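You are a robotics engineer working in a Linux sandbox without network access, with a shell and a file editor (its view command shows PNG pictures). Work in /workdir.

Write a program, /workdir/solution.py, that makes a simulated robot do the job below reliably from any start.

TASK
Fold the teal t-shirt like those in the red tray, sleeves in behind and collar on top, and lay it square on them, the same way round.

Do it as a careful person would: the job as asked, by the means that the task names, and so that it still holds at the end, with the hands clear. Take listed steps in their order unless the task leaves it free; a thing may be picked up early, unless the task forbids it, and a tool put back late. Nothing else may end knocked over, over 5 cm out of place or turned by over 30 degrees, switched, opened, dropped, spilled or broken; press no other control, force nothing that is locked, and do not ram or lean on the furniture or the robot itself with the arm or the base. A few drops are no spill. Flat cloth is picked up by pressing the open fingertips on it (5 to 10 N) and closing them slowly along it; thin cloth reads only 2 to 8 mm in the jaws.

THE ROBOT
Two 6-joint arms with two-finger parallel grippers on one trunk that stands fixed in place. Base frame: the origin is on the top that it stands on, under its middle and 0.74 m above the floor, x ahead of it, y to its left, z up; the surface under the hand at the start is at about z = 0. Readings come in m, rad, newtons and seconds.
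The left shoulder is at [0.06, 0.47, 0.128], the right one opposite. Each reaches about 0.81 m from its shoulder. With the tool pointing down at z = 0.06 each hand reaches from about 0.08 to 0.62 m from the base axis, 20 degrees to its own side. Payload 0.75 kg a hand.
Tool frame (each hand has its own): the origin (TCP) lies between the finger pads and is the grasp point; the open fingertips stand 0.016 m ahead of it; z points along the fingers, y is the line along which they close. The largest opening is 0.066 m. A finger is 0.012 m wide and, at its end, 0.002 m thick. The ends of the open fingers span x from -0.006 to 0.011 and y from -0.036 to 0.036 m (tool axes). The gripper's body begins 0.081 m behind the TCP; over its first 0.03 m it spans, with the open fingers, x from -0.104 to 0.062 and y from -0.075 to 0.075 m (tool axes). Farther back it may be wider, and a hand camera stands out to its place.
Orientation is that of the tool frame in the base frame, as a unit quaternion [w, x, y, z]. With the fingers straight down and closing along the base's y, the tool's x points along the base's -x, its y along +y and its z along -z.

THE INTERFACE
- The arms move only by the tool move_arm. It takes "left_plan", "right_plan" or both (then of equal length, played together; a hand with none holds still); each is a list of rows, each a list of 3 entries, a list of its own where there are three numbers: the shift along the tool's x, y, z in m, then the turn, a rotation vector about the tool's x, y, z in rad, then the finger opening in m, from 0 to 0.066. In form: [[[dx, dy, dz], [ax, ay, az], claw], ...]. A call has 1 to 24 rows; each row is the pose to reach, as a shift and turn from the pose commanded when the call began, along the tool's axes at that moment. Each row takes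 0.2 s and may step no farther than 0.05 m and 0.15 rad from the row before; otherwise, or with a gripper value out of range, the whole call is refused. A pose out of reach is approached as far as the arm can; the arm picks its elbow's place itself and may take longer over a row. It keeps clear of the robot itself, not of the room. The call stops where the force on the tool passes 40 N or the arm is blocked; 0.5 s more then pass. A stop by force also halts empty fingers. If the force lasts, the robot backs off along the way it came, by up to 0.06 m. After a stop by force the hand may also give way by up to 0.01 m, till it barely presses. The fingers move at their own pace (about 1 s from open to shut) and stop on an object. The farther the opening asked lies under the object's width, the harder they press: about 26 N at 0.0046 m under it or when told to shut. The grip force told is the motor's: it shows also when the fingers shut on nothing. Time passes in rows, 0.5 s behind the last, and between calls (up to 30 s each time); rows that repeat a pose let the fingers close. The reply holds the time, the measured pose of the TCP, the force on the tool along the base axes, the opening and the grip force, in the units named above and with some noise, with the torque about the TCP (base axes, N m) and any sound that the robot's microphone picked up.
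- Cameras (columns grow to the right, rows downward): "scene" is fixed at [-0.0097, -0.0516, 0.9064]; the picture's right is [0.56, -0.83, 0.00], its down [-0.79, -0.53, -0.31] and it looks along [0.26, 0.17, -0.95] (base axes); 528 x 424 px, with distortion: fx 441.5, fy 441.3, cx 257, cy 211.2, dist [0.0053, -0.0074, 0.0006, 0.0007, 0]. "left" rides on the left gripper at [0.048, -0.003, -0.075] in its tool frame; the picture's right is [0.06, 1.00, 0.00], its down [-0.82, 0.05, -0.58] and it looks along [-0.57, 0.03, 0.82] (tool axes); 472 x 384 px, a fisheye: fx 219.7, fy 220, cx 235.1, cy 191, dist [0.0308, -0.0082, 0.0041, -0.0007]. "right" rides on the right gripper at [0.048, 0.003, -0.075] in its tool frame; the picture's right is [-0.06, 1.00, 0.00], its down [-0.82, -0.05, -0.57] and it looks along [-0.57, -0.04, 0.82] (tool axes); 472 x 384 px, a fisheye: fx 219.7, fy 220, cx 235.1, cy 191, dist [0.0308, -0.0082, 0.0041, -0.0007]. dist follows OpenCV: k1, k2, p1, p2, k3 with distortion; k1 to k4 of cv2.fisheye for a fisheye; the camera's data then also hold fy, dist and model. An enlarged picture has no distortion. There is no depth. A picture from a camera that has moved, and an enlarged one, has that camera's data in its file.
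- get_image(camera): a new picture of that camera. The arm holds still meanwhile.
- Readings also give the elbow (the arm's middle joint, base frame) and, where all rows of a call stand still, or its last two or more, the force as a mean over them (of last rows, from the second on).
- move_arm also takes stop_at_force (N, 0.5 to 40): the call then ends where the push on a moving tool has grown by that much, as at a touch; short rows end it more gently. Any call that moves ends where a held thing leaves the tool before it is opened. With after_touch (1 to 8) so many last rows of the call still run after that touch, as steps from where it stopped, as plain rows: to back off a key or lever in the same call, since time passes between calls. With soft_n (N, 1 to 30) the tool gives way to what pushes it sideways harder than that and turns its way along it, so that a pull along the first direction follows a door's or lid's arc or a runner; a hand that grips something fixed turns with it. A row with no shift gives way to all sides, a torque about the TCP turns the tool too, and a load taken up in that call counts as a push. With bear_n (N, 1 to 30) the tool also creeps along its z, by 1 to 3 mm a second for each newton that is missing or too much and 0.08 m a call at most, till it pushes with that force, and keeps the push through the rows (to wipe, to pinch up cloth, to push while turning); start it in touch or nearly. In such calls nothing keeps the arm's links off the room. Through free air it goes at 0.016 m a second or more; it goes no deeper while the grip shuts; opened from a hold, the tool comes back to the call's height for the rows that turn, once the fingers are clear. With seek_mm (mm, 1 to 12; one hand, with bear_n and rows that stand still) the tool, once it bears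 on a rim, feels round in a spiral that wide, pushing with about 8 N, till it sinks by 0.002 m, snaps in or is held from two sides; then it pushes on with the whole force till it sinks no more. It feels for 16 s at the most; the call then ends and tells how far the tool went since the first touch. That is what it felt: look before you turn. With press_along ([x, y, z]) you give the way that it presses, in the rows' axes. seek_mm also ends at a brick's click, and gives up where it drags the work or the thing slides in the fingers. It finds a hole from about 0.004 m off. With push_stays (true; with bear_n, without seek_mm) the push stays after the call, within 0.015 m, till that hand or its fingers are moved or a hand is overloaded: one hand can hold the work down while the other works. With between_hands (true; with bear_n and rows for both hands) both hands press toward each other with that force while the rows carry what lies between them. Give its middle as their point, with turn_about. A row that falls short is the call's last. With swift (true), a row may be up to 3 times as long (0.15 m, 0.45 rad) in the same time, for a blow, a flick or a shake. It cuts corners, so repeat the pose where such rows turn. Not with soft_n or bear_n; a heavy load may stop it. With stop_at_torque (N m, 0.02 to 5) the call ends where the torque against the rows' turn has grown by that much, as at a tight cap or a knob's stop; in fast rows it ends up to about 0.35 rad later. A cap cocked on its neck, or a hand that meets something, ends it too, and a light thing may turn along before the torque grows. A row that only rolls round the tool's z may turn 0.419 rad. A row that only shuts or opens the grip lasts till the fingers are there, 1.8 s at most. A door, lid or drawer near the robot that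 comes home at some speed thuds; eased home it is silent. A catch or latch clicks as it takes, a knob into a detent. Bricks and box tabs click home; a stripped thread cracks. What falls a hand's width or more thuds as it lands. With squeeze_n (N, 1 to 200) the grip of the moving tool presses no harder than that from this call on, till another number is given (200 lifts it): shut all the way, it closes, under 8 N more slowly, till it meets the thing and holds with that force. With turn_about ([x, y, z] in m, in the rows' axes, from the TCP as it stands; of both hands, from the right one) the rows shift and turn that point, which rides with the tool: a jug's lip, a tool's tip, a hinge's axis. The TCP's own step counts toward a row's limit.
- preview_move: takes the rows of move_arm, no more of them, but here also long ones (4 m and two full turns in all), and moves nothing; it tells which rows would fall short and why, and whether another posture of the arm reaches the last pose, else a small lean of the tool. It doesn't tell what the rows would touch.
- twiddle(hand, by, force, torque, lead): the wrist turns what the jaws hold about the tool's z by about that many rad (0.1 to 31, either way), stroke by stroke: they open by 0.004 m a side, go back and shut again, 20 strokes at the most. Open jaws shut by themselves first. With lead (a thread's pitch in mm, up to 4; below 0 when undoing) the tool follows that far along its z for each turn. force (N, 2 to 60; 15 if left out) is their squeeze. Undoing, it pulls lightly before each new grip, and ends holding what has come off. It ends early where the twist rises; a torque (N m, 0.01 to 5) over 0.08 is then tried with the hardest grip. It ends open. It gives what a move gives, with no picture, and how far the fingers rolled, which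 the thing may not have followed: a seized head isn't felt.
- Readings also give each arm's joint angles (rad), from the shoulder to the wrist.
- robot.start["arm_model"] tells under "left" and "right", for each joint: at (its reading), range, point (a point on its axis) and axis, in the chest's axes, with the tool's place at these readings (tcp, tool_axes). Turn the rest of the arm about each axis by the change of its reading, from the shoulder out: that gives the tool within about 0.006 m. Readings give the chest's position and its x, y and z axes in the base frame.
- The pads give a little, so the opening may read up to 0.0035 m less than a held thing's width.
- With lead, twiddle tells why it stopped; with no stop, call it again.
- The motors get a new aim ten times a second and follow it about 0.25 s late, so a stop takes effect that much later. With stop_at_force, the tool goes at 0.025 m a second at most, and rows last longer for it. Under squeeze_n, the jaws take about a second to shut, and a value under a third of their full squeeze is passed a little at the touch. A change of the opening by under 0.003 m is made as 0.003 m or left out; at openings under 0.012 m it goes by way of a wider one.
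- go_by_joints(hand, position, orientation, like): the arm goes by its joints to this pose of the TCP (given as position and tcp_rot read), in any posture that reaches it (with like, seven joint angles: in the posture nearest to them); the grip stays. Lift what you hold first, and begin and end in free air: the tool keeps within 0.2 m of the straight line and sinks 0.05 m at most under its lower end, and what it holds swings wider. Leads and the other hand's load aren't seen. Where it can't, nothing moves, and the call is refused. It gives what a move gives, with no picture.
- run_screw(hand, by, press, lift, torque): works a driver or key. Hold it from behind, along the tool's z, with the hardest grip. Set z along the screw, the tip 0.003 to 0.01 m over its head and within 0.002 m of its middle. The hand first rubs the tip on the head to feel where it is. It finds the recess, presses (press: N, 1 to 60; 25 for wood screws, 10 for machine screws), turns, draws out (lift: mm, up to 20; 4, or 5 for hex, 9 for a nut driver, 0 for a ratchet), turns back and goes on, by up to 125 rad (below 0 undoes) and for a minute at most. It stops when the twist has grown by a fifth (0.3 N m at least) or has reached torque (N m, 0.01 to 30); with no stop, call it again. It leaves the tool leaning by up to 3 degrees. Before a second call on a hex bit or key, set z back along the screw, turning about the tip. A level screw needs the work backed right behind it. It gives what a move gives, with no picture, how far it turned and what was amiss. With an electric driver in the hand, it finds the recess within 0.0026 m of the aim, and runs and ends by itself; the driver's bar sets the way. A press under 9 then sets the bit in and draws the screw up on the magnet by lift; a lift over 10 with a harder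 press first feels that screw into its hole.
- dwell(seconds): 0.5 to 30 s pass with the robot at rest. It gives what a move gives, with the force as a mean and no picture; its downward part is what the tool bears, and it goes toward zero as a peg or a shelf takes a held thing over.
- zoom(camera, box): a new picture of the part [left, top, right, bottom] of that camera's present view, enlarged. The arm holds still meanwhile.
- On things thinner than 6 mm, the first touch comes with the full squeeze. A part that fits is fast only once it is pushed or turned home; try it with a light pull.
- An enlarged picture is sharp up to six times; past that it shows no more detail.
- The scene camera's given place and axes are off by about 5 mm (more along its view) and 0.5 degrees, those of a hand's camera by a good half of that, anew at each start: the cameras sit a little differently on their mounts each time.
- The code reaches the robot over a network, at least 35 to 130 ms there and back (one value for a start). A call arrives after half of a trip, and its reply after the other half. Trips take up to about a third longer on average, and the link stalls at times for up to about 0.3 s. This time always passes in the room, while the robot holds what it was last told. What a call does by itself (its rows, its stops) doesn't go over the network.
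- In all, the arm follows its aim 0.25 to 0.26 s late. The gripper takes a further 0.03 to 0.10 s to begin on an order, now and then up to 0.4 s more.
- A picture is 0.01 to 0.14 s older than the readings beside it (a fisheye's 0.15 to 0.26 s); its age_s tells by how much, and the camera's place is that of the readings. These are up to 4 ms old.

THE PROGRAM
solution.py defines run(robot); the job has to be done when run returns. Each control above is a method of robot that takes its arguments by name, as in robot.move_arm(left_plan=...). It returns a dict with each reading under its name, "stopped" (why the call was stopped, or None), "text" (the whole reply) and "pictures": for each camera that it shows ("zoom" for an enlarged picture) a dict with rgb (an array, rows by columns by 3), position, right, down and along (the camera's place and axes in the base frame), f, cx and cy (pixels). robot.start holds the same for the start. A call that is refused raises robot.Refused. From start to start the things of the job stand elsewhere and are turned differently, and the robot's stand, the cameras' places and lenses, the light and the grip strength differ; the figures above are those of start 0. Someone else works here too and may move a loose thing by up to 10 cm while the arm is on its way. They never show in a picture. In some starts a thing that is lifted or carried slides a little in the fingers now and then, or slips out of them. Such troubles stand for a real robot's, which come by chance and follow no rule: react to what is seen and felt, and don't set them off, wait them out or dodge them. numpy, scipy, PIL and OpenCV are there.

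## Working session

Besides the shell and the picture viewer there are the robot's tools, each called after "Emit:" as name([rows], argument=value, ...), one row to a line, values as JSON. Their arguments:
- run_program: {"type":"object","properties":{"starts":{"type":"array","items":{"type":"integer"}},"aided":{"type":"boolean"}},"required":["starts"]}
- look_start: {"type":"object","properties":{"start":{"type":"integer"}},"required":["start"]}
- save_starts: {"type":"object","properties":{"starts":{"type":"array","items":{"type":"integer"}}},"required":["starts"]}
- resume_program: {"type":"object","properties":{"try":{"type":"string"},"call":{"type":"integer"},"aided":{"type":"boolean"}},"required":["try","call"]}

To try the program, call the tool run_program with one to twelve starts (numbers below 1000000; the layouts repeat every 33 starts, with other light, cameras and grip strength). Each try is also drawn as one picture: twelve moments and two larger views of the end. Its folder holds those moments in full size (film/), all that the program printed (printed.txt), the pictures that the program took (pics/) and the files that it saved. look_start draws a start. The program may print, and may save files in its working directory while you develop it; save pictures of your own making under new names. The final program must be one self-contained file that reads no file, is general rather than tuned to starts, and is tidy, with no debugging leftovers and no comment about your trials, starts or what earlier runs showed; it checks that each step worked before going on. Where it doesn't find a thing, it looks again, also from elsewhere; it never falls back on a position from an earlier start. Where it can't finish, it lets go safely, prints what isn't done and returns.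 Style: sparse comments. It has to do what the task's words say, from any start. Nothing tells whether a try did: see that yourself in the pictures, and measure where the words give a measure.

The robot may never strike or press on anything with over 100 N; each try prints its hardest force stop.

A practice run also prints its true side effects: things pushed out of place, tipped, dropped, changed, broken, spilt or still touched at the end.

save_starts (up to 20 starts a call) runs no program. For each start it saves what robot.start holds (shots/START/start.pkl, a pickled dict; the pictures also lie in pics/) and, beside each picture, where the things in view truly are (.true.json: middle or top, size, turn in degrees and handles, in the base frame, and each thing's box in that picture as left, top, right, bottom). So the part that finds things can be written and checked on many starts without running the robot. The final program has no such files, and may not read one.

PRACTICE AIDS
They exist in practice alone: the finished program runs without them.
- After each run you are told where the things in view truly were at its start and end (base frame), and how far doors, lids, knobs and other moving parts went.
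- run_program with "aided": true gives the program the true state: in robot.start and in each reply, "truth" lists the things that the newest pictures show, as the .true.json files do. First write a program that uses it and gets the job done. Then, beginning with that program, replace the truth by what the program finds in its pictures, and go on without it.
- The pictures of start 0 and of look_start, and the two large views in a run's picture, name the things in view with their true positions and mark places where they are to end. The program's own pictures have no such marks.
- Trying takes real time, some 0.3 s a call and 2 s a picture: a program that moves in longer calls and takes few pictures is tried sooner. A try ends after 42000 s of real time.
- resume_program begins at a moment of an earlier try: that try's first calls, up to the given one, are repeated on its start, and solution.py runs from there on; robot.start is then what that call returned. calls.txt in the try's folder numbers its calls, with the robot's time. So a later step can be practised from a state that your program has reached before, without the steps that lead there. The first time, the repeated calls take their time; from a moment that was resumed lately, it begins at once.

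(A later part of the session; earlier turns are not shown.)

```bash
cd /workdir && cat src/job.py
```

```text
FOLD = 0.092
BITE, JAWS = 0.024, 0.032
GRAB = np.array([0.08, 0.142])
INWARD = {"left": -np.pi / 2, "right": np.pi / 2}


def by_side(first, second, leftward=(0, 1)):
    """Deals two things, each beginning with a place, to the left and the right hand."""
    return dict(zip(HANDS, sorted((first, second), key=lambda thing: -thing[0] @ leftward)))


def nearer(p):
    return "left" if p[1] > 0 else "right"


def arc(start, end, rise, low):
    return [(at(start + (end - start) * (1 - np.cos(t)) / 2, low * t / np.pi + rise * np.sin(t)), None)
            for t in np.linspace(0, np.pi, 9)[1:]]


def over(frame, *way):
    """A way for both hands along the frame's middle line, from (up, height) or (up, height, tilt)."""
    return [(frame.point((0, up)), height, wrap(frame.turn, np.pi), sum(tilt)) for up, height, *tilt in way]


def side_edge(view, frame, side, up):
    return side * frame.local(view.edge(frame.point((0, up)), side * frame.across))[0]


def hem_edge(view, frame, across):
    return frame.local(view.edge(frame.point((across, 0.05)), -frame.up))[1]


def find_strip(view, turn):
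    """The frame of the shirt with its sides turned in, from the middle of its hem to between its shoulders."""
    strip, (_, length) = rectangle(view.outline, turn)
    low, high = (np.mean([view.edge(strip.point((0, up - length / 2)), side * strip.across)
                          for up in ups for side in (1, -1)], axis=0) for ups in ((0.04, 0.08, 0.12), (0.31, 0.34, 0.37)))
    return Frame(view.edge(low, unit(low - high)), angle(high - low))


class Job(Hands):
    tray = home = None

    def find_tray(self):
        """Finds the tray anew, with its frame pointing to the pile's collars; gives the picture."""
        self.park()
        scene = self.picture("scene")
        spots = [(0.34, 0.3), (0.25, -0.25), (0.36, 0.0)]
        rim = rim_points(scene)
        if self.tray is not None:
            spots.insert(0, self.tray.origin)
        elif len(rim) > 60:
            spots.insert(0, cv2.minAreaRect(rim.astype(np.float32))[0])
        for spot in map(np.array, spots):
            for _ in range(2):
                self.park([hand for hand in HANDS if hand != nearer(spot)])
                frame, picture, share = fit_tray([self.peer(nearer(spot), spot, 0.35), scene])
                if frame is None:
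                    break
                expected = self.tray is not None and np.linalg.norm(frame.origin - self.tray.origin) < 0.06 \
                    and abs(wrap(frame.turn - self.tray.turn, np.pi)) < 0.4
                if share > (0.25 if expected else 0.5):
                    ends = [frame, Frame(frame.origin, frame.turn + np.pi)]
                    self.tray = max(ends, key=lambda end: neckline(picture, end, PILE_TOP)[0]
                                    if self.tray is None else end.up @ self.tray.up)
                    terr(self.tray)  #DEV
                    return picture
                spot = frame.origin
        raise Setback("the red tray was not found")

    def slide_tray(self, goal, slack=0.025):
        """Slides the tray to goal by the rim at its collar end."""
        for _ in range(9):
            picture, turn = self.find_tray(), wrap(goal.turn - self.tray.turn)
            if np.linalg.norm(goal.origin - self.tray.origin) < slack and abs(turn) < 7 * slack:
                return picture
            hand, turn = nearer(self.tray.origin), np.clip(turn + np.clip(turn / 3, -0.08, 0.08), -1.15, 1.15)
            # The leading corner keeps the tray straight, but the hand needs room from its own shoulder.
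            grab = max(GRAB, GRAB * [-1, 1], key=lambda p: np.sign(p[0] * self.tray.local(goal.origin)[0]) + 100 * min(
                0.17, *(np.linalg.norm(frame.point(p) - SHOULDER[hand][:2]) for frame in (self.tray, goal))))
            rot = pinch_pose(hand, self.tray.point(grab), self.tray.up)
            if rot is None:
                break

            def pose(share, height, claw=None):
                frame = Frame(self.tray.origin + share * (goal.origin - self.tray.origin), self.tray.turn + share * turn)
                turned_rot = spin([0, 0, share * turn]) @ rot
                return at(frame.point(grab), height) - turned_rot @ TIP, turned_rot, claw

            self.go({hand: [pose(0, 0.14, 0.032), pose(0, 0.09)]})
            rim = self.tray.local(rim_points(self.picture(hand))) - grab
            rim = rim[(np.abs(rim) < [0.04, 0.03]).all(axis=1), 1] - (TRAY[1] / 2 - grab[1])
            log('  rim', len(rim), np.median(rim) if len(rim) else None)  #DEV
            if len(rim) < 12 or abs(np.median(rim)) > 0.018:
                continue
            grab = grab + [0, 0.6 * np.median(rim)]
            if self.home is None:
                self.home = self.tray
            self.go({hand: [pose(0, 0.03), pose(0, 0.001)]}, step=0.03)
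            self.move({hand: [(self.place(hand) + [0, 0, 0.001], None, None)]})
            self.grip([hand], 0.0, 200)
            if self.holding([hand]):
                self.go({hand: [pose(share, 0.006) for share in (0, 0.25, 0.5, 0.75, 1)]}, step=0.025)
                self.tray = Frame(goal.origin, self.tray.turn + turn)
            self.release([hand], 0.018)
        raise Setback("the tray could not be slid into place")

    def spread(self, view, lay):
        """Lifts the heap by its two far ends, draws it taut and lays it away from the robot."""
        spots, cloth = [], GRID[view.shape]
        for end in find_ends(view):
            inward = unit(cloth[np.linalg.norm(cloth - end, axis=1) < 0.04].mean(axis=0) - end)
            spots.append((end + 0.024 * inward, along(angle(inward) + np.pi / 2)))
        self.pinch(view, by_side(*spots), 0.04, clear=0.13, lean=0.15)
        gap, yaws = np.linalg.norm(spots[0][0] - spots[1][0]), dict.fromkeys(HANDS, 0.0)
        self.tow(gap, yaws, over(lay, (0.18, 0.2), (0.09, 0.4)))
        while gap < 0.425:
            gap += 0.04 if gap < 0.37 else 0.02
            self.tow(gap, yaws, over(lay, (0.09, 0.4)))
            if np.linalg.norm(self.aim["left"] - self.aim["right"]) \
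                    - np.linalg.norm(self.place("left") - self.place("right")) > 0.019:
                break
        self.tow(gap - 0.015, yaws, over(lay, (0.085, 0.35), (0.12, 0.28), (0.2, 0.18), (0.375, 0.014)))
        self.release(HANDS, 0.04)

    def lay_by_hem(self, view, frame, way, leftward=(0, 1)):
        """Hangs the shirt by the corners of its hem and lays it down along the way."""
        outline, spots = frame.local(view.outline), []
        for side in (1, -1):
            corner = outline[np.argmax(outline @ [side, -1])]
            up = hem_edge(view, frame, corner[0] - side * 0.02) + 0.008
            across = side_edge(view, frame, side, up + 0.02) - (0.026 - JAWS / 2)
            spots.append((frame.point((side * across, up)), frame.across))
        self.pinch(view, by_side(*spots, leftward), JAWS, lean=-0.3 if frame.origin[0] < 0.12 else 0)
        facing, yaws = self.grasp_line()
        self.tow(2 * HALF - 0.034, yaws, [(frame.point((0, 0.14)), 0.2, facing, 0)] + way)
        self.release(HANDS)

    def flatten(self, lay, side):
        """Brings the shirt flat and face down with its hem at lay; gives the view and its frame."""
        leftward = (0, 1)
        for i in range(7):
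            view = look(self, f's{i}', 0.004 if i else 0.008)
            frame, share = find_hem(view)
            log('hem', share)  #DEV
            if share < 0.7:
                self.spread(view, lay)
                continue
            whole = fit(view, frame, np.r_[HEM_PART, TOP_PART])
            flat = np.percentile(misfit(view, whole, TOP_PART), 70) < 0.012 and abs(wrap(whole.turn - lay.turn)) < 0.25
            sun = view.layer(lambda picture: colours(picture)["yellow"])[view.depth > 0.03].sum() * CELL ** 2
            log('flat', np.percentile(misfit(view, whole, TOP_PART), 70), 'sun', sun, whole.origin, whole.turn)  #DEV
            if flat and sun > 0.0004:
                self.lay_by_hem(view, frame, [(np.array([0.31, -side * y]), z, side * np.pi / 2, 0) for y, z in (
                    (0.05, 0.475), (0.19, 0.44), (0.19, 0.3), (0.11, 0.14), (0.02, 0.04), (-0.04, 0.008))])
                leftward = (side, 0)
            elif flat and np.linalg.norm(whole.origin - lay.origin) < 0.04:
                return view, whole
            else:
                self.lay_by_hem(view, frame, over(lay, (0.32, 0.475), (0.45, 0.445), (0.41, 0.345), (0.25, 0.155),
                                                  (0.09, 0.035, 0.15), (0.008, 0.008, 0.3)), leftward)
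                leftward = (0, 1)
        raise Setback("the shirt could not be laid flat")

    def turn_in(self, view, frame, side, up, slack, slant=0.0):
        """Takes the side's edge at up and turns it over the fold line."""
        hand, edge = HANDS[::side][0], side_edge(view, frame, side, up)
        start = frame.point((side * (edge - BITE + JAWS / 2), up))
        end = frame.point((side * (2 * FOLD - edge + slack), up - slant))
        offset = self.pinch(view, {hand: (start, frame.across)}, JAWS)[hand]
        log('  pull', side, up, edge, offset)  #DEV
        self.carry({hand: arc(self.tip(hand)[:2], end + offset, V['rise'] * np.linalg.norm(end - start), 0.016)}, step=0.035)
        self.release([hand], 0.02)

    def fold_side(self, view, frame, side):
        self.turn_in(view, frame, side, V['hu'], V['hs'])
        shot(self, 'scene', 'ear')  #DEV
        self.turn_in(view, frame, side, V['su'], V['ss'])

    def fold_down(self, view, strip):
        """Lifts the shoulders, which draws the strip out, and lays them just beyond the hem."""
        spots, lean = [], 0.42
        for side in (1, -1):
            across = side * np.clip(side_edge(view, strip, side, 0.38) - 0.018, 0.066, 0.085)
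            spots.append((view.edge(strip.point((across, 0.35)), strip.up) - 0.012 * strip.up, strip.up))
        offsets = self.pinch(view, by_side(*spots), 0.044, lean=lean, tilt=V['tilt'] * at(strip.across, 0))
        gap = np.linalg.norm(spots[0][0] + offsets["left"] - spots[1][0] - offsets["right"]) + 0.002
        middle, top = strip.local(np.mean([spot for spot, _ in spots], axis=0))
        line = Frame(strip.point((middle, 0)) + np.mean(list(offsets.values()), axis=0), strip.turn)
        self.tow(gap, INWARD, over(line, (top + 0.005, 0.05, V['tilt']), (top + 0.02, V['lift'], 0)), lean, step=0.035)
        lifted = View(self.picture("scene"))
        hem = np.median([hem_edge(lifted, Frame(strip.point((0, 0.14)), strip.turn), across) for across in (-0.04, -0.02, 0, 0.02, 0.04)]) + 0.14
        log('drag', hem, 'top', top, 'gap', gap, 'middle', middle, [side_edge(lifted, strip, side, hem + 0.04) for side in (1, -1)])  #DEV
        if abs(hem - V['lift'] + 0.07) > 0.04:
            hem = V['lift'] - 0.07
        end = hem - V['short']
        self.tow(gap, INWARD, over(line, (end + 0.23, V['lift']), (end + 0.12, 0.145), (end + 0.035, 0.075, -V['rt']), (end, 0.028, -V['rt'])), lean, step=0.04)
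        for hand in HANDS: shot(self, hand, 'down')  #DEV
        self.release(HANDS, 0.03)

    def lay_on_pile(self, view, frame, side):
        """Draws the bundle onto the pile by its fold; its open end trails all the way, which keeps it shut."""
        bundle, (width, length) = rectangle(view.outline, frame.turn)
        log('bundle', bundle.origin, np.degrees(bundle.turn), width, length)  #DEV
        lean = 0.42
        spots = [(view.edge(bundle.point((across, 0)), bundle.up) - 0.008 * bundle.up, bundle.up) for across in (0.068, -0.068)]
        offsets = self.pinch(view, by_side(*spots), 0.04, lean=lean)
        log('  offsets', offsets)  #DEV
        gap = np.linalg.norm(spots[0][0] + offsets["left"] - spots[1][0] - offsets["right"]) + 0.002
        wide, pile = (Frame(self.tray.origin + [0, side * lead], self.tray.turn) for lead in (0.03, 0.012))
        self.tow(gap, INWARD, over(bundle, (length / 2 - 0.03, 0.07), (length / 2 - V['z'], V['z'])) + over(wide, (0.17, V['z'])), lean, step=0.035)
        shot(self, 'scene', 'air')  #DEV
        self.tow(gap, INWARD, over(pile, (0.08, 0.14), (-0.02, 0.115)), lean, step=0.03)
        for hand in HANDS: shot(self, hand, 'mid')  #DEV
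        self.tow(gap, INWARD, over(pile, (-0.075, 0.085), (-0.098, PILE_TOP + 0.024)), lean, step=0.03)
        for hand in HANDS: shot(self, hand, 'laid')  #DEV
        self.release(HANDS, 0.03)

    def inspect(self, picture):
        view = View(picture, PILE_TOP + 0.012)
        shirt, size = rectangle(view.outline, self.tray.turn)
        log('INSPECT', self.tray.local(shirt.origin), np.degrees(wrap(shirt.turn - self.tray.turn)).round(1), size,
            beyond(self.tray, PILE, view.outline).max().round(3), neckline(picture, self.tray, PILE_TOP + 0.02), len(view.cut), truth())
        final(self)

    def work(self):
        self.find_tray()
        side = 1 if self.tray.origin[1] > 0 else -1
        lay = Frame((0.08, -side * 0.085), 0)
        room = (side * self.tray.point(TRAY / 2 * [[1, 1], [1, -1], [-1, 1], [-1, -1]])[:, 1]).min()
        if room < 0.165 or self.tray.up[0] > -0.7:
            self.slide_tray(Frame((np.clip(self.tray.origin[0], 0.33, 0.38), side * 0.35), np.pi), 0.035)
        view, frame = self.flatten(lay, side)
        for s in (1, -1):
            self.fold_side(view, frame, s)
            view = look(self, f'f{s}', 0.006)
            if s == 1:
                old, frame = frame, fit(view, frame, np.r_[HEM_PART[HEM_PART[:, 0] < 0], TOP_PART[TOP_PART[:, 0] < 0.05]])
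                log('  moved', old.local(frame.point([(0, 0), (0, 0.4)])).ravel())
            log('  edges', s, np.array([side_edge(view, frame, s, up) for up in (0.025, 0.1, 0.2, 0.29, 0.37)]))
        self.fold_down(view, find_strip(view, frame.turn))
        edge = (side * look(self, 'folded', 0.012).outline[:, 1]).max()
        self.slide_tray(Frame((0.36, side * (edge + 0.165)), np.pi))
        self.lay_on_pile(look(self, 'bundle', 0.012), frame, side)
        self.inspect(self.find_tray())
        self.inspect(self.slide_tray(self.home, 0.03))
```

```bash
cd /workdir && cat src/hands.py src/motion.py
```

```text
SIDE = {"left": 1, "right": -1}
PARK = {"left": (0.25, 0.48, 0.2), "right": (0.25, -0.52, 0.2)}


class Setback(Exception):
    pass


class Hands(Arms):
    def picture(self, camera):
        reply = self.robot.get_image(camera=camera)
        picture = dict(reply["pictures"][camera])
        if camera in HANDS:
            picture["opening"] = self.width(camera)
        keep(self, dict(reply, pictures={camera: picture}), camera)  #DEV
        return picture

    def go(self, ways, step=0.047):
        if not self.move(ways, step):
            raise Setback("an arm was stopped on its way")

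    def rise(self, hand, height):
        return at(self.aim[hand], max(self.aim[hand][2], height)), None, None

    def park(self, hands=HANDS):
        for hand in self.astray & set(hands):
            self.astray.discard(hand)
            self.move({hand: [self.rise(hand, 0.22)]})
            self.reset(hand, PARK[hand], upright(0))
        away = [hand for hand in hands if np.linalg.norm(self.aim[hand] - PARK[hand]) > 0.02]
        if away:
            self.move({hand: [self.rise(hand, 0.13), (PARK[hand], upright(0), None)] for hand in away})

    def peer(self, hand, spot, height=0.3):
        """A picture from the hand's camera, looking down on spot past the fingers."""
        yaw = heading(hand, spot)
        place = at(spot - 0.01 * along(yaw), height)
        rot = reaching(hand, place, upright(yaw))
        place[:2] -= height * rot[:2, 2] / -rot[2, 2] * 0.6
        self.go({hand: [self.rise(hand, 0.15), (place, upright(yaw), 0.066)]})
        return self.picture(hand)

    def survey(self, height=0.004):
        self.park()
        view = View(self.picture("scene"), height)
        for _ in range(3):
            if len(view.cut) < 8:
                break
            spot = view.cut[np.argmin(np.linalg.norm(view.cut - view.cut.mean(axis=0), axis=1))]
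            spot = spot + 0.03 * unit(spot - GRID[view.shape].mean(axis=0))
            hand = "left" if spot[1] > 0 else "right"
            self.park([other for other in HANDS if other != hand])
            view.add(self.peer(hand, spot))
        return view

    def pinch(self, view, spots, opening, floor=0.0, clear=0.08, lean=0.0, tilt=(0, 0, 0)):
        """Pinches the cloth at each hand's (spot, closing line); gives how far from the spots the tips got."""
        rots = {hand: pinch_pose(hand, *spots[hand], lean, tilt) for hand in spots}
        if any(rot is None for rot in rots.values()):
            raise Setback("the cloth is out of reach")
        self.park([hand for hand in HANDS if hand not in spots])
        tips = {hand: spots[hand][0] for hand in spots}

        def tcp(hand, height):
            return at(tips[hand], floor + height) - rots[hand] @ TIP

        def press(hands):
            give = {hand: min(0.008, 10 / stiffness(hand, tips[hand])) for hand in hands}
            self.move({hand: [(tcp(hand, 0.012), None, None), (tcp(hand, 0.003 - give[hand]), None, None)]
                       for hand in hands}, step=0.015)
            eased = {}
            for hand in hands:
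                held, force = self.place(hand)[2] - self.aim[hand][2], np.linalg.norm(self.force(hand))
                if force > 25 and held > 0:
                    eased[hand] = held * (1 - 13 / force)
                elif not -0.0015 < held - give[hand] < 8 / stiffness(hand, tips[hand]):
                    eased[hand] = held - give[hand] - 0.001
            if eased:
                self.move({hand: [(self.aim[hand] + [0, 0, rise], None, None)] for hand, rise in eased.items()})
            self.grip(hands, 0.0)

        self.go({hand: [self.rise(hand, floor + clear + 0.02), (tcp(hand, clear), rots[hand], opening),
                        (tcp(hand, 0.022 + 2 * (view.height - floor)), None, None)] for hand in spots})
        for hand in spots:
            shift, agreement = shift_to_match(view.sign, self.picture(hand), tips[hand], view.height, 0.022, 0.036)
            log('  aim', hand, tips[hand], shift, round(float(agreement), 2))  #DEV
            if agreement < 0.55:
                raise Setback("the cloth is not where it was seen")
            # The soft joints trail sideways as they did on the way, and give outward under the press.
            out, lag = along(heading(hand, tips[hand])), (self.place(hand) - self.aim[hand])[:2]
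            tips[hand] = tips[hand] + shift - 0.6 * (lag - out * (lag @ out)) - 0.004 * out
        press(spots)
        empty = [hand for hand in spots if not self.holding([hand])]
        if empty:
            self.move({hand: [(tcp(hand, 0.02), rots[hand], None)] for hand in empty})
            self.grip(empty, min(opening + 0.008, 0.066))
            for hand in empty:
                around = GRID[view.shape] - spots[hand][0]
                tips[hand] = tips[hand] + 0.008 * unit(around[np.linalg.norm(around, axis=1) < 0.035].sum(axis=0))
            press(empty)
        for hand in spots: shot(self, hand, 'shut')  #DEV
        if not self.holding(spots):
            raise Setback("the fingers shut on nothing")
        return {hand: self.place(hand)[:2] + (rots[hand] @ TIP)[:2] - spots[hand][0] for hand in spots}

    def holding(self, hands):
        return all(self.width(hand) > 0.0008 and self.reading[hand + "_grip_force"] > 4 for hand in hands)

    def tip(self, hand):
        return self.aim[hand] + self.rot[hand] @ TIP

    def carry(self, ways, step=0.047):
        """Moves the fingertips through (place, orientation) with the cloth in them."""
        rows = {}
        for hand, way in ways.items():
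            rot, rows[hand] = self.rot[hand], []
            for place, turn in way:
                rot = rot if turn is None else turn
                rows[hand].append((place - reaching(hand, place - rot @ TIP, rot) @ TIP, rot, None))
        self.go(rows, step)
        if not self.holding(ways):
            raise Setback("the cloth slipped")

    def grasp_line(self):
        """The direction in which the two hands' line faces, and each hand's yaw against it."""
        facing = angle(self.tip("left") - self.tip("right")) - np.pi / 2
        return wrap(facing), {hand: angle(self.rot[hand][:, 1]) - np.pi / 2 - facing for hand in HANDS}

    def tow(self, gap, yaws, way, lean=0.0, step=0.047):
        """Carries the cloth with the hands a gap apart through (middle, height, facing, tilt)."""
        ways = {hand: [] for hand in HANDS}
        for hand in HANDS:
            ahead = heading(hand, self.aim[hand])
            yaw = ahead + wrap(self.grasp_line()[0] + yaws[hand] - ahead) - self.grasp_line()[0]
            for middle, height, facing, tilt in way:
                across = along(facing + np.pi / 2)
                place = middle + SIDE[hand] * gap / 2 * across
                ahead = heading(hand, place)
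                rot = upright(np.clip(facing + yaw, ahead - 2.3, ahead + 2.3), lean)
                ways[hand].append((at(place, height), spin(tilt * at(across, 0)) @ rot))
        self.carry(ways, step)

    def release(self, hands, opening=0.024):
        """Opens the fingers and draws them out of the cloth."""
        self.grip(hands, opening)
        self.move({hand: [(self.aim[hand] - 0.04 * self.rot[hand][:, 2], None, None)] for hand in hands}, step=0.025)
import numpy as np
import cv2
from scipy import ndimage
from scipy.optimize import least_squares, minimize
from scipy.spatial.transform import Rotation, Slerp

HANDS = ("left", "right")
SHOULDER = {"left": np.array([0.06, 0.47, 0.128]), "right": np.array([0.06, -0.47, 0.128])}
UPPER_ARM, FOREARM, HAND = 0.306, 0.3, 0.2
TIP = np.array([0.004, 0, 0.016])


def at(p, z):
    return np.array([p[0], p[1], z], float)


def unit(v):
    return np.asarray(v, float) / max(np.linalg.norm(v), 1e-9)


def angle(v):
    return np.arctan2(v[1], v[0])


def along(a):
    return np.array([np.cos(a), np.sin(a)])


def wrap(a, period=2 * np.pi):
    return (a + period / 2) % period - period / 2


def heading(hand, p):
    return angle(np.asarray(p)[:2] - SHOULDER[hand][:2])


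def spin(axis):
    return Rotation.from_rotvec(axis).as_matrix()


def upright(yaw, lean=0.0):
    """Fingers down and closing across yaw; lean tips them toward yaw."""
    return Rotation.from_euler("ZY", [yaw, np.pi - lean]).as_matrix()


def stiffness(hand, p):
    """Newtons that the arm presses down with at p for each metre that it is held back."""
    return np.clip(150 / np.sum((p[:2] - SHOULDER[hand][:2]) ** 2), 800, 3000)


def in_reach(hand, p, fingers):
    """Whether the arm gets to p with the fingers pointing along each row of fingers."""
    wrist = p - HAND * fingers - SHOULDER[hand]
    flat, far = np.hypot(wrist[:, 0], wrist[:, 1]), np.linalg.norm(wrist, axis=1)
    rise = np.arctan2(wrist[:, 2], flat) + np.arccos(np.clip(
        (UPPER_ARM ** 2 + far ** 2 - FOREARM ** 2) / (2 * UPPER_ARM * far), -1, 1))
    elbow = UPPER_ARM * np.c_[wrist[:, :2] * (np.cos(rise) / flat)[:, None], np.sin(rise)]
    bend = np.sum((wrist - elbow) * fingers, axis=1) / FOREARM
    return (far < 0.585) & (far > 0.16) & (bend > np.cos(1.95))


def reaching(hand, p, rot):
    """rot, tipped away from the shoulder as little as is needed to get to p."""
    if in_reach(hand, p, rot[None, :, 2])[0]:
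        return rot
    side = at(along(heading(hand, p) - np.pi / 2), 0)
    turns = Rotation.from_rotvec(np.arange(0, 1.9, 0.01)[:, None] * side)
    fingers = turns.apply(rot[:, 2])
    good = in_reach(hand, p, fingers)
    best = np.argmax(good) if good.any() else np.argmax(fingers @ (p - SHOULDER[hand]))
    return turns[int(best)].as_matrix() @ rot


def pinch_pose(hand, xy, closing, least_lean=0.0, tilt=(0, 0, 0)):
    """The orientation nearest to the wanted closing line that sets both fingertips down at xy."""
    ahead = heading(hand, xy)
    off = wrap(angle(closing) - np.pi / 2 - 0.75 * ahead, np.pi) - 0.25 * ahead
    leans = np.arange(least_lean, 0.8, 0.02)
    for share in np.linspace(1, 0, 11):
        yaw = ahead + off * share
        fingers = np.c_[np.sin(leans)[:, None] * along(yaw), -np.cos(leans)] @ spin(tilt).T
        good = in_reach(hand, at(xy, 0.04), fingers) & (leans < max(0.8 - 0.25 * share, least_lean + 0.2))
        if good.any():
            return spin(tilt) @ upright(yaw, leans[np.argmax(good)])
    return None


class Arms:
    def __init__(self, robot):
        self.robot, self.reading = robot, robot.start
        self.aim, self.rot, self.claw, self.astray = {}, {}, {}, set()
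        for hand in HANDS:
            self.resync(hand)
            self.claw[hand] = min(self.width(hand), 0.066)

    def place(self, hand):
        return np.array(self.reading[hand + "_position"])

    def facing(self, hand):
        return Rotation.from_quat(np.roll(self.reading[hand + "_tcp_rot"], -1)).as_matrix()

    def width(self, hand):
        return self.reading[hand + "_grip_width"]

    def force(self, hand):
        return np.array(self.reading[hand + "_force"])

    def resync(self, hand):
        self.aim[hand], self.rot[hand] = self.place(hand), self.facing(hand)

    def play(self, rows, **options):
        """Runs rows of (place, orientation, opening) for each hand; False if they were cut short."""
        for first in range(0, len(next(iter(rows.values()))), 24):
            part = {hand: rows[hand][first:first + 24] for hand in rows}
            plans = {hand + "_plan": [[(self.rot[hand].T @ (p - self.aim[hand])).tolist(),
                                       Rotation.from_matrix(self.rot[hand].T @ rot).as_rotvec().tolist(),
                                       float(claw)] for p, rot, claw in part[hand]] for hand in part}
            self.reading = self.robot.move_arm(**plans, **options)
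            for hand in part:
                self.aim[hand], self.rot[hand], self.claw[hand] = part[hand][-1]
            log_move(self, part)  #DEV
            self.astray |= {hand for hand in part if np.linalg.norm(self.place(hand) - self.aim[hand]) > 0.04
                            or Rotation.from_matrix(self.facing(hand) @ self.rot[hand].T).magnitude() > 0.14}
            if self.reading["stopped"] or self.astray & set(part):
                for hand in part:
                    self.resync(hand)
                return False
        return True

    def reset(self, hand, place, rot):
        """Goes to the pose with the elbow up and the wrist bent down."""
        like = [-heading(hand, place), -0.55, 0, 2.18, 0, 1.52, -heading(hand, place)]
        self.reading = self.robot.go_by_joints(hand=hand, position=list(place), like=like,
                                               orientation=np.roll(Rotation.from_matrix(rot).as_quat(), 1).tolist())
        self.aim[hand], self.rot[hand] = np.array(place), rot
        self.astray.discard(hand)
        log_move(self, {hand: [0]}); log('   RESET', self.reading['text'][:300])  #DEV
        if self.reading["stopped"]:
            self.resync(hand)

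    def route(self, ways, step=0.047):
        """Rows through each hand's waypoints (place, orientation, opening); None keeps an entry."""
        count = max(len(way) for way in ways.values())
        dense, cost = {}, np.full(6 * count, 1e-6)
        for hand, way in ways.items():
            last = (self.aim[hand], self.rot[hand], self.claw[hand])
            poses = [last]
            for point in list(way) + [(None, None, None)] * (count - len(way)):
                p, rot, claw = (old if new is None else new for old, new in zip(last, point))
                p, turn = np.asarray(p, float), Rotation.from_matrix(last[1].T @ rot).as_rotvec()
                for t in np.arange(1, 7) / 6:
                    q = last[0] + (p - last[0]) * t
                    poses.append((q, reaching(hand, q, last[1] @ spin(turn * t)), claw))
                last = (p, rot, claw)
            places, rots = np.array([p[0] for p in poses]), Rotation.from_matrix([p[1] for p in poses])
            cost = np.maximum.reduce([cost, np.linalg.norm(np.diff(places, axis=0), axis=1) / step,
                                      (rots[:-1].inv() * rots[1:]).magnitude() / max(0.145, 3 * step)])
            dense[hand] = places, rots, [p[2] for p in poses]
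        clock = np.r_[0, np.cumsum(cost)]
        ticks = np.linspace(0, clock[-1], int(np.ceil(clock[-1])) + 1)[1:]
        return {hand: list(zip(np.stack([np.interp(ticks, clock, c) for c in places.T], axis=1),
                               Slerp(clock, rots)(ticks).as_matrix(),
                               [claws[i] for i in np.searchsorted(clock, ticks)]))
                for hand, (places, rots, claws) in dense.items()}

    def move(self, ways, step=0.047, **options):
        return self.play(self.route(ways, step), **options)

    def grip(self, hands, claw, squeeze=15):
        return self.play({hand: [(self.aim[hand], self.rot[hand], claw)] for hand in hands}, squeeze_n=squeeze)
```

```bash
cd /workdir && cat src/vision.py src/tray.py src/dev.py exp/common2.py exp/e11.py; cat tmp/sh.py tmp/pk.py tmp/lib.py
```

```text
CELL = 0.002
CORNER = np.array([-0.1, -0.64])
GRID = CORNER + CELL * np.stack(np.meshgrid(np.arange(440), np.arange(640), indexing="ij"), axis=-1)

# Half of the shirt's outline from the hem's middle to the neck: across, then up.
PATTERN = np.array([[0, 0], [0.158, 0], [0.159, 0.255], [0.204, 0.252], [0.245, 0.336],
                    [0.128, 0.397], [0.06, 0.424], [0.05, 0.436], [0.025, 0.427], [0, 0.425]])
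HALF, SHOULDER_TOP, LENGTH = PATTERN[1, 0], PATTERN[5, 1], PATTERN[-1, 1]


class Frame:
    """A place and direction on the table, with coordinates across (to the left) and up."""

    def __init__(self, origin, turn):
        self.origin, self.turn = np.asarray(origin, float), turn
        self.up, self.across = along(turn), along(turn + np.pi / 2)

    def point(self, p):
        return self.origin + np.asarray(p, float) @ np.array([self.across, self.up])

    def local(self, p):
        return (np.asarray(p, float) - self.origin) @ np.array([self.across, self.up]).T


def pixels(picture, points):
    d = points - picture["position"]
    x, y, z = d @ picture["right"], d @ picture["down"], d @ picture["along"]
    k = picture.get("dist")
    if picture.get("model") == "fisheye":
        r = np.hypot(x, y) + 1e-9
        t = np.arctan2(r, z)
        scale = np.where(t < 1.1, t * np.polyval([*k[3::-1], 1], t * t) / r, 1e3)
    else:
        scale = 1 / np.maximum(z, 1e-3)
        if k is not None:
            scale = scale * np.polyval([k[1], k[0], 1], np.minimum((x * x + y * y) * scale ** 2, 1))
    return ((picture["cx"] + picture["f"] * x * scale).astype(np.float32),
            (picture["cy"] + picture.get("fy", picture["f"]) * y * scale).astype(np.float32))


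def project(picture, layer, points, height):
    u, v = pixels(picture, np.concatenate([points, np.full(points.shape[:-1] + (1,), height)], axis=-1))
    return cv2.remap(layer.astype(np.float32), u, v, cv2.INTER_LINEAR)


def opened(mask, size):
    return cv2.morphologyEx(mask.astype(np.uint8), cv2.MORPH_OPEN, np.ones((size, size))) > 0


def grown(mask, size):
    return cv2.dilate(mask.astype(np.uint8), cv2.getStructuringElement(cv2.MORPH_ELLIPSE, (size, size))) > 0


def fingers(picture):
    """Where the fingers lie in a hand's picture."""
    rows, columns = np.indices(picture["rgb"].shape[:2])
    if "opening" not in picture:
        return rows < 0
    outward = np.abs(columns - picture["cx"]) - 1170 * picture["opening"]
    return (rows > picture["cy"] - 60 + 0.2 * outward) & (outward > 0.12 * (rows - picture["cy"]) - 6)


def colours(picture):
    """Masks of the picture: teal, red, yellow, and what the robot's own dark parts don't hide."""
    if "masks" not in picture:
        r, g, b = np.moveaxis(np.log(cv2.GaussianBlur(picture["rgb"].astype(np.float32), (0, 0), 0.8) + 4), -1, 0)
        cool, blue = g - r, b - g
        teal = opened((cool > 0.15) & (cool - blue > 0.2) & (blue > -0.25) & (g > np.log(24)), 2)
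        hidden = opened(~teal & (g < np.log(125)) & ((cool + blue > -0.16) | (g < np.log(22))), 5)
        picture["masks"] = {"teal": teal, "seen": (teal | ~grown(hidden, 5)) & ~fingers(picture),
                            "red": opened((cool - 0.8 * blue < -0.18) & (blue > -0.25), 2),
                            "yellow": opened((blue < -0.35) & (cool > 0.05 + 0.3 * blue), 2)}
    return picture["masks"]


def signs(picture, points, height, colour="teal"):
    """Over points at a height: 1 where the colour is, -1 where it isn't, 0 where that isn't seen."""
    masks = colours(picture)
    return project(picture, masks["seen"] * (2.0 * masks[colour] - 1), points, height)


def sample(raster, points):
    index = (np.asarray(points) - CORNER) / CELL
    return ndimage.map_coordinates(raster, np.moveaxis(index, -1, 0), order=1, mode="nearest")


def largest(mask):
    labels, count = ndimage.label(mask)
    return labels == 1 + np.argmax(np.bincount(labels.ravel(), minlength=2)[1:]) if count else mask


def shift_to_match(raster, picture, spot, height, spread, limit):
    """How far the picture shows the raster's teal shape around spot shifted, and how well they agree."""
    inner, outer = int(2.2 * spread / CELL), int(limit / CELL)
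    steps = np.arange(-inner - outer, inner + outer + 1) * CELL
    offsets = np.stack(np.meshgrid(steps, steps, indexing="ij"), axis=-1)
    middle = offsets[outer:-outer, outer:-outer]
    wanted = (sample(raster, spot + middle) * np.exp(-(middle ** 2).sum(-1) / (2 * spread ** 2))).astype(np.float32)
    seen = signs(picture, spot + offsets, height)
    overlap = cv2.matchTemplate(np.abs(seen), np.abs(wanted), cv2.TM_CCORR) / np.abs(wanted).sum()
    agreement = cv2.matchTemplate(seen, wanted, cv2.TM_CCORR) / np.abs(wanted).sum() / (overlap + 0.01)
    shifts = offsets[inner:-inner, inner:-inner]
    best = np.unravel_index(np.argmax(agreement - 0.06 * (shifts ** 2).sum(-1) / limit ** 2), agreement.shape)
    return shifts[best], agreement[best]


def turned(picture, turn):
    rot = Rotation.from_rotvec(turn)
    return dict(picture, **{axis: rot.apply(picture[axis]) for axis in ("right", "down", "along")})


class View:
    """The table from above, put together from pictures."""

    def __init__(self, picture, height=0.004):
        self.height, self.pictures = height, [picture]
        self.teal = signs(picture, GRID, height)
        self.trace()

    def add(self, picture):
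        """Fills unseen parts from a hand's picture, whose aim is first matched to what is known."""
        border = grown(self.shape, 31) & grown(~self.shape, 31) & (np.abs(self.teal) > 0.9)
        if border.sum() > 300:
            points, known = GRID[border][None, ::5], self.teal[border][::5]
            masks = colours(picture)
            layer = masks["seen"] * (2.0 * masks["teal"] - 1)
            turn = np.zeros(3)
            for blur in (8, 2):
                soft, seen = (cv2.GaussianBlur(m.astype(np.float32), (0, 0), blur) for m in (layer, masks["seen"]))

                def mismatch(t):
                    camera = turned(picture, t)
                    cover = project(camera, seen, points, self.height)[0]
                    return (t @ t - project(camera, soft, points, self.height)[0] @ known / (cover.sum() + 20))

                turn = minimize(mismatch, turn, method="Nelder-Mead", options={
                    "initial_simplex": turn + np.r_[np.zeros((1, 3)), np.eye(3) * blur * 0.005],
                    "xatol": 1e-3, "fatol": 1e-3}).x
            picture = turned(picture, turn)
        self.pictures.append(picture)
        self.teal = np.clip(self.teal + 2 * (1 - np.abs(self.teal)) * signs(picture, GRID, self.height), -1, 1)
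        self.trace()

    def trace(self):
        self.shape = ndimage.binary_fill_holes(largest(opened(self.teal > 0.05, 2)))
        self.area = self.shape.sum() * CELL ** 2
        unseen = opened(~self.shape & (self.teal > -0.5), 3)
        self.sign = np.where(self.shape, 1, np.where(unseen, 0, -1)).astype(np.float32)
        rim = self.shape & grown(~self.shape, 3)
        self.cut = GRID[rim & grown(unseen, 5)]
        self.outline = GRID[rim]
        mask = self.shape.astype(np.uint8)
        self.depth = CELL * np.where(self.shape, cv2.distanceTransform(mask, cv2.DIST_L2, 5) - 0.5,
                                     0.5 - cv2.distanceTransform(1 - mask, cv2.DIST_L2, 5))

    def layer(self, pick):
        """pick(picture) over the table, from the first picture that sees each place."""
        out, todo = np.zeros(self.shape.shape, np.float32), np.ones(self.shape.shape, bool)
        for picture in self.pictures:
            here = todo & (project(picture, colours(picture)["seen"], GRID, self.height) > 0.9)
            out[here] = project(picture, pick(picture), GRID, self.height)[here]
            todo &= ~here
        return out

    def edge(self, start, direction):
        """Where the way from start along direction leaves the cloth."""
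        way = start + np.arange(0, 0.5, 0.001)[:, None] * direction
        return way[np.argmax(sample(self.depth, way) < 0)]


def stitches(corners, pitch=0.008):
    """Points along a half outline and its mirror image."""
    points = np.concatenate([np.linspace(a, b, int(np.linalg.norm(b - a) / pitch) + 1, endpoint=False)
                             for a, b in zip(corners[:-1], corners[1:])])
    return np.r_[points, points * [-1, 1]]


HEM_PART = stitches(np.r_[PATTERN[:2], [[HALF, 0.17]]])
TOP_PART = stitches(PATTERN[5:])


def misfit(view, frame, points):
    return np.abs(sample(view.depth, frame.point(points)))


def fit(view, frame, points):
    found = least_squares(lambda q: sample(view.depth, Frame(q[:2], q[2]).point(points)),
                          [*frame.origin, frame.turn], loss="cauchy", f_scale=0.003,
                          x_scale=[0.01, 0.01, 0.05], max_nfev=25)
    return Frame(found.x[:2], found.x[2])


def find_hem(view):
    """The shirt's frame from its hem and sides, and the share of them that the outline shows."""
    contour = max(cv2.findContours(view.shape.astype(np.uint8), cv2.RETR_EXTERNAL, cv2.CHAIN_APPROX_NONE)[0], key=len)
    corners = CORNER + CELL * cv2.approxPolyDP(cv2.convexHull(contour), 0.006 / CELL, True)[:, 0, ::-1]
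    middle = GRID[view.shape].mean(axis=0)
    guesses = []
    for a in corners:
        for b in corners:
            frame = Frame((a + b) / 2, angle(b - a) - np.pi / 2)
            if abs(np.linalg.norm(b - a) - 2 * HALF) < 0.06 and frame.local(middle)[1] > 0:
                guesses.append((np.minimum(misfit(view, frame, HEM_PART), 0.03).mean(), frame))
    best = None, 0.0
    for _, frame in sorted(guesses, key=lambda guess: guess[0])[:4]:
        frame = fit(view, frame, HEM_PART)
        share = np.mean(np.exp(-(misfit(view, frame, HEM_PART) / 0.012) ** 2))
        if share > best[1]:
            best = frame, share
    return best


def find_ends(view):
    """The two points of the outline that lie farthest apart."""
    hull = cv2.convexHull(view.outline.astype(np.float32))[:, 0].astype(float)
    far = np.linalg.norm(hull[:, None] - hull, axis=-1)
    return hull[list(np.unravel_index(np.argmax(far), far.shape))]


def beyond(frame, size, points):
    """How far the points lie outside the rectangle of that size around the frame's origin."""
    return (np.abs(frame.local(points)) - np.asarray(size) / 2).max(axis=-1)


def rectangle(outline, turn):
    """The rectangle that most of the outline follows: its middle's frame, and its width and length."""
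    span = np.percentile(Frame((0, 0), turn).local(outline), [5, 95], axis=0)
    guess = [*Frame((0, 0), turn).point(span.mean(axis=0)), turn, *(span[1] - span[0])]
    q = least_squares(lambda q: beyond(Frame(q[:2], q[2]), q[3:], outline), guess, loss="soft_l1",
                      f_scale=0.004, x_scale=[0.01, 0.01, 0.05, 0.01, 0.01], max_nfev=40).x
    return Frame(q[:2], q[2]), q[3:]


TRAY, RIM = np.array([0.245, 0.29]), 0.012
PILE, PILE_TOP = np.array([0.185, 0.218]), 0.046


def rim_points(picture):
    """The tray's outer edge, where the picture shows it against the table."""
    red = signs(picture, GRID, RIM, "red")
    shape = largest(grown(red > 0.05, 9)) & (red > 0.05)
    if shape.sum() < 100:
        return np.zeros((0, 2))
    hull = cv2.convexHull(np.argwhere(shape)[:, ::-1].astype(np.int32))
    inside = cv2.fillConvexPoly(np.zeros(shape.shape, np.uint8), hull, 1) > 0
    cloth = (signs(picture, GRID, RIM, "yellow") > 0) | (signs(picture, GRID, RIM) > 0)
    clear = ~shape & grown(~inside, 5) & (red < -0.05) & ~grown(cloth, 3)
    return GRID[shape & grown(clear, 3) & ~grown(opened(np.abs(red) < 0.05, 2), 7)]


def adjusted(picture, error):
    """The picture with its camera's usual errors of turn and place applied so many times."""
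    turn = (0.05 if "opening" in picture else 0.009) * error[:3]
    return dict(turned(picture, turn), position=picture["position"] + 0.005 * error[3:])


def fit_tray(pictures):
    """The tray's frame (either way round), the first picture put right, and the rim's share that it shows."""
    rims = [rim_points(picture) for picture in pictures]
    if len(rims[0]) < 100:
        return None, pictures[0], 0.0
    axes = [np.array([picture[axis] for axis in ("right", "down", "along")]) for picture in pictures]
    rays = [(np.c_[rim, np.full(len(rim), RIM)] - picture["position"]) @ axis.T
            for rim, picture, axis in zip(rims, pictures, axes)]

    def gaps(q, i):
        camera = adjusted(pictures[i], q[3 + 6 * i:9 + 6 * i])
        ray = rays[i] @ np.array([camera[axis] for axis in ("right", "down", "along")])
        points = camera["position"][:2] + ray[:, :2] * (RIM - camera["position"][2]) / ray[:, 2:]
        return beyond(Frame(q[:2], q[2]), TRAY - CELL, points)

    def solve(q, reach):
        def misses(q):
            rim = [np.arctan(gaps(q, i) / reach) * min(reach, 0.01) / 0.003 for i in range(len(q) // 6)]
            return np.concatenate(rim + [q[3:]])
        return least_squares(misses, q, x_scale=np.r_[0.01, 0.01, 0.05, np.ones(len(q) - 3)], max_nfev=30)

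    middle, _, turn = cv2.minAreaRect(rims[0].astype(np.float32))
    q = min((solve(np.r_[middle, np.radians(turn + quarter), np.zeros(6)], 0.01) for quarter in (0, 90)),
            key=lambda found: found.cost).x
    q = solve(solve(np.r_[q, np.zeros(6 * len(pictures) - 6)], 0.015).x, 0.003).x
    share = np.sum(np.abs(gaps(q, 0)) < 0.003) * CELL / (1.8 * TRAY.sum())
    log('  tray', q[:2], np.degrees(q[2]).round(1), q[3:], [len(rim) for rim in rims], round(share, 2))  #DEV
    return Frame(q[:2], q[2]), adjusted(pictures[0], q[3:9]), share


def creases(picture, frame, height, reach=0.13):
    """Points in the frame, and how much darker each is than its surroundings."""
    steps = np.arange(-reach, reach, CELL)
    points = np.stack(np.meshgrid(steps, steps, indexing="ij"), axis=-1)
    light = project(picture, np.log(picture["rgb"].sum(axis=-1) + 12.0), frame.point(points), height)
    light = cv2.GaussianBlur(light, (0, 0), 0.8)
    return points, cv2.morphologyEx(light, cv2.MORPH_BLACKHAT, cv2.getStructuringElement(cv2.MORPH_ELLIPSE, (9, 9)))


def neckline(picture, frame, height):
    """How clearly a front neckline shows at the frame's upper end, and where its middle is across."""
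    points, dark = creases(picture, frame, height)
    turns = np.linspace(-1.15, 1.15, 21)
    scores = {}
    for across in np.arange(-0.024, 0.025, 0.002):
        for up in np.arange(0.07, 0.115, 0.002):
            arc = np.c_[across + 0.056 * np.sin(turns), up - 0.058 * np.cos(turns)]
            line = ndimage.map_coordinates(dark, ((arc - points[0, 0]) / CELL).T, order=1)
            scores[across, up] = np.mean(np.sort(line)[:15])
    best = max(scores, key=scores.get)
    return scores[best], best
import time as _time, pickle as _pickle, builtins as _builtins
_D={'f':None,'n':0,'t0':_time.time(),'truth':None}
def log(*a):
    if _D['f'] is None: _D['f']=open('log.txt','w')
    with np.printoptions(precision=3,suppress=True,linewidth=200): _builtins.print(*a,file=_D['f'],flush=True)
def log_move(s,part):
    L=s.reading; _D['calls']=_D.get('calls',0)+1
    log(f"  mv{_D['calls']} t={L['time_s']} w={_time.time()-_D['t0']:.0f} n={len(next(iter(part.values())))}",L['stopped'] or '',
        *[f"| {h[0]} {np.round(s.place(h),3).tolist()} e{np.round(1000*(s.place(h)-s.aim[h])).astype(int).tolist()} r{np.degrees(Rotation.from_matrix(s.facing(h)@s.rot[h].T).magnitude()):.0f} F{np.round(s.force(h)).astype(int).tolist()} g{1000*s.width(h):.1f}/{L[h+'_grip_force']:.0f}" for h in part])
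    if L['stopped'] or any(np.linalg.norm(s.place(h)-s.aim[h])>0.022 for h in part): log('   TEXT',L['text'].split('time_s')[0][:400],L['text'][-300:].replace(chr(10),' '))
def keep(arms,r,name):
    _D['n']+=1; _D['calls']=_D.get('calls',0)+1; _D['truth']=r.get('truth')
    r=dict(r); r['pictures']={k:{a:b for a,b in p.items() if a!='masks'} for k,p in r['pictures'].items()}; r['readings']={k:v for k,v in arms.reading.items() if k not in('pictures','truth','text')}
    _pickle.dump(r,open(f"r{_D['n']:03d}_{name}.pkl",'wb'))
    log(f"  pic{_D['n']} call{_D['calls']} {name}")
def shot(arms,cam,name=None,box=None):
    r=arms.robot.get_image(camera=cam) if box is None else arms.robot.zoom(camera=cam,box=[int(x) for x in box])
    keep(arms,r,name or cam); return r['pictures'][cam if box is None else 'zoom']
def truth(name='teal'): return ([t for t in _D['truth'] or [] if name in t['name']]+[None])[0]


V={}
def terr(fr):
    t=truth('tray')
    if t: log('  TRAY err',1000*(fr.origin-t['centre'][:2]),np.degrees(wrap(fr.turn-np.radians(t['yaw']+90))).round(1),t['centre'],t['yaw'])
def look(A,name,h=0.004):
    view=A.survey(h); log('LOOK',name,round(view.area,4),len(view.pictures),{k:v for k,v in (truth() or {}).items() if k in('own_corners','neck','top_z','lies_open')}); keep(A,{'pictures':{'scene':{k:v for k,v in view.pictures[0].items() if k!='masks'}},'truth':_D['truth']},'V'+name); _D['calls']-=1; return view
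def final(A):
    A.park(); c=shot(A,'scene','end'); u,v=pixels(c,np.array([at(A.tray.point(p),z) for p in TRAY/2*[[1,1],[1,-1],[-1,1],[-1,-1]] for z in(0,.07)]))
    box=[max(u.min()-12,0),max(v.min()-12,0),min(u.max()+12,527),min(v.max()+12,423)]
    if box[2]-box[0]>60 and box[3]-box[1]>60: shot(A,'scene','Zend',box)
LAY={0: (0.205, 0.037), 1: (0.224, -0.034), 2: (0.281, -0.073), 3: (0.356, -0.089), 4: (0.323, -0.081), 5: (0.417, -0.047), 6: (0.416, 0.083), 7: (0.22, 0.065), 8: (0.415, 0.014), 9: (0.257, -0.011), 10: (0.356, -0.061), 11: (0.376, -0.08), 12: (0.357, -0.087), 13: (0.326, -0.056), 14: (0.303, 0.013), 15: (0.225, 0.056), 16: (0.374, -0.125), 17: (0.306, -0.056), 18: (0.285, 0.036), 19: (0.293, -0.123), 20: (0.332, -0.044), 21: (0.22, -0.035), 22: (0.366, -0.098), 23: (0.351, 0.033), 24: (0.298, -0.092), 25: (0.323, -0.047), 26: (0.283, -0.013), 27: (0.32, -0.018), 28: (0.324, 0.049), 29: (0.348, -0.016), 30: (0.269, 0.011), 31: (0.434, -0.06), 32: (0.29, 0.013)}
def pick(T,table):
    return table[min(table,key=lambda k:np.hypot(LAY[k][0]-T[0]['centre'][0],LAY[k][1]-T[0]['centre'][1]))]
def run(robot):
    A=Job(robot); T=robot.start['truth']; _D['truth']=T
    V.update(zip(('hu','hs','su','ss','rise','tilt','rt','lift','short','z'),pick(T,{
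      17:(.05,.005,.295,.022,.33,.06,.3,.19,.045,.125),
      9:(.07,.010,.295,.022,.33,.06,.3,.19,.045,.125),
      2:(.09,.010,.30,.022,.33,0,.3,.18,.04,.125),
      29:(.11,.010,.30,.015,.33,.06,.2,.19,.045,.135),
      14:(.07,.0,.285,.022,.28,.1,.3,.2,.05,.115),
      6:(.09,.0,.285,.015,.38,.06,.3,.19,.045,.125)}))); log(V)
    try: A.work()
    except Setback as e:
        log('SETBACK',e,A.reading['text']); print('setback',e); A.grip(HANDS,0.04); look(A,'fail')
    A.park()
import sys; sys.path.insert(0,'/workdir/tmp')
from rect import *
# usage: sh.py rundirglob pattern cols res [y0 y1]
run=sys.argv[1]; pat=sys.argv[2]; cols=int(sys.argv[3]); res=float(sys.argv[4]) if len(sys.argv)>4 else 0.002
k=dict(y0=float(sys.argv[5]),y1=float(sys.argv[6])) if len(sys.argv)>5 else {}
ims=[]
for r in run.split(','):
  for d in sorted(glob.glob(f'/workdir/runs/{r}'),key=lambda d:int(d.split('start')[-1])):
    fs=sorted(set(f for p in pat.split(',') for f in glob.glob(f'{d}/r*_{p}.pkl')))
    ims+=[draw(f,res=res,**k) for f in fs]
sheet(ims,cols,'/workdir/tmp/v.png'); print(len(ims))
import sys,glob; sys.path.insert(0,'/workdir/tmp')
from rect import *
# pk.py cols scale run:a-b,c ...
ims=[]
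for a in sys.argv[3:]:
    run,sel=a.split(':'); 
    for s in sel.split(','):
        if s[0].isdigit():
            lo,hi=(s.split('-')*2)[:2]; fs=[f for i in range(int(lo),int(hi)+1) for f in glob.glob(f'/workdir/runs/{run}/r{i:03d}_*.pkl')]
        else: fs=sorted(glob.glob(f'/workdir/runs/{run}/r*_{s}.pkl'))
        for f in fs:
            c,r=load(f); im=cv2.resize(c['rgb'][:,:,::-1],None,fx=float(sys.argv[2])*472/c['rgb'].shape[1],fy=float(sys.argv[2])*472/c['rgb'].shape[1],interpolation=cv2.INTER_AREA); cv2.putText(im,f.split('runs/')[1][:-4],(3,13),0,0.45,(255,255,255),1); ims.append(im)
sheet(ims,int(sys.argv[1]),'/workdir/tmp/v.png')
import sys,glob,pickle,json,time
sys.path.insert(0,'/workdir/tmp')
import rect
from rect import sheet,load
for _f in ('motion','vision'): exec(open(f'/workdir/src/{_f}.py').read())
def show(view,x0=0.03,x1=0.65,y0=-0.45,y1=0.3,res=0.002,name=''):
    im,to=rect.top(view.pictures[0],x0,x1,y0,y1,res,view.height)
    for p in view.pictures[1:]:
        im2,_=rect.top(p,x0,x1,y0,y1,res,view.height); m=im.sum(2)==0; im[m]=im2[m]
    for p in view.outline: cv2.circle(im,to(p),0,(255,255,255),-1)
    for p in view.cut: cv2.circle(im,to(p),1,(0,0,255),-1)
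    cv2.putText(im,name,(3,13),0,0.45,(255,255,255),1)
    return im,to
```

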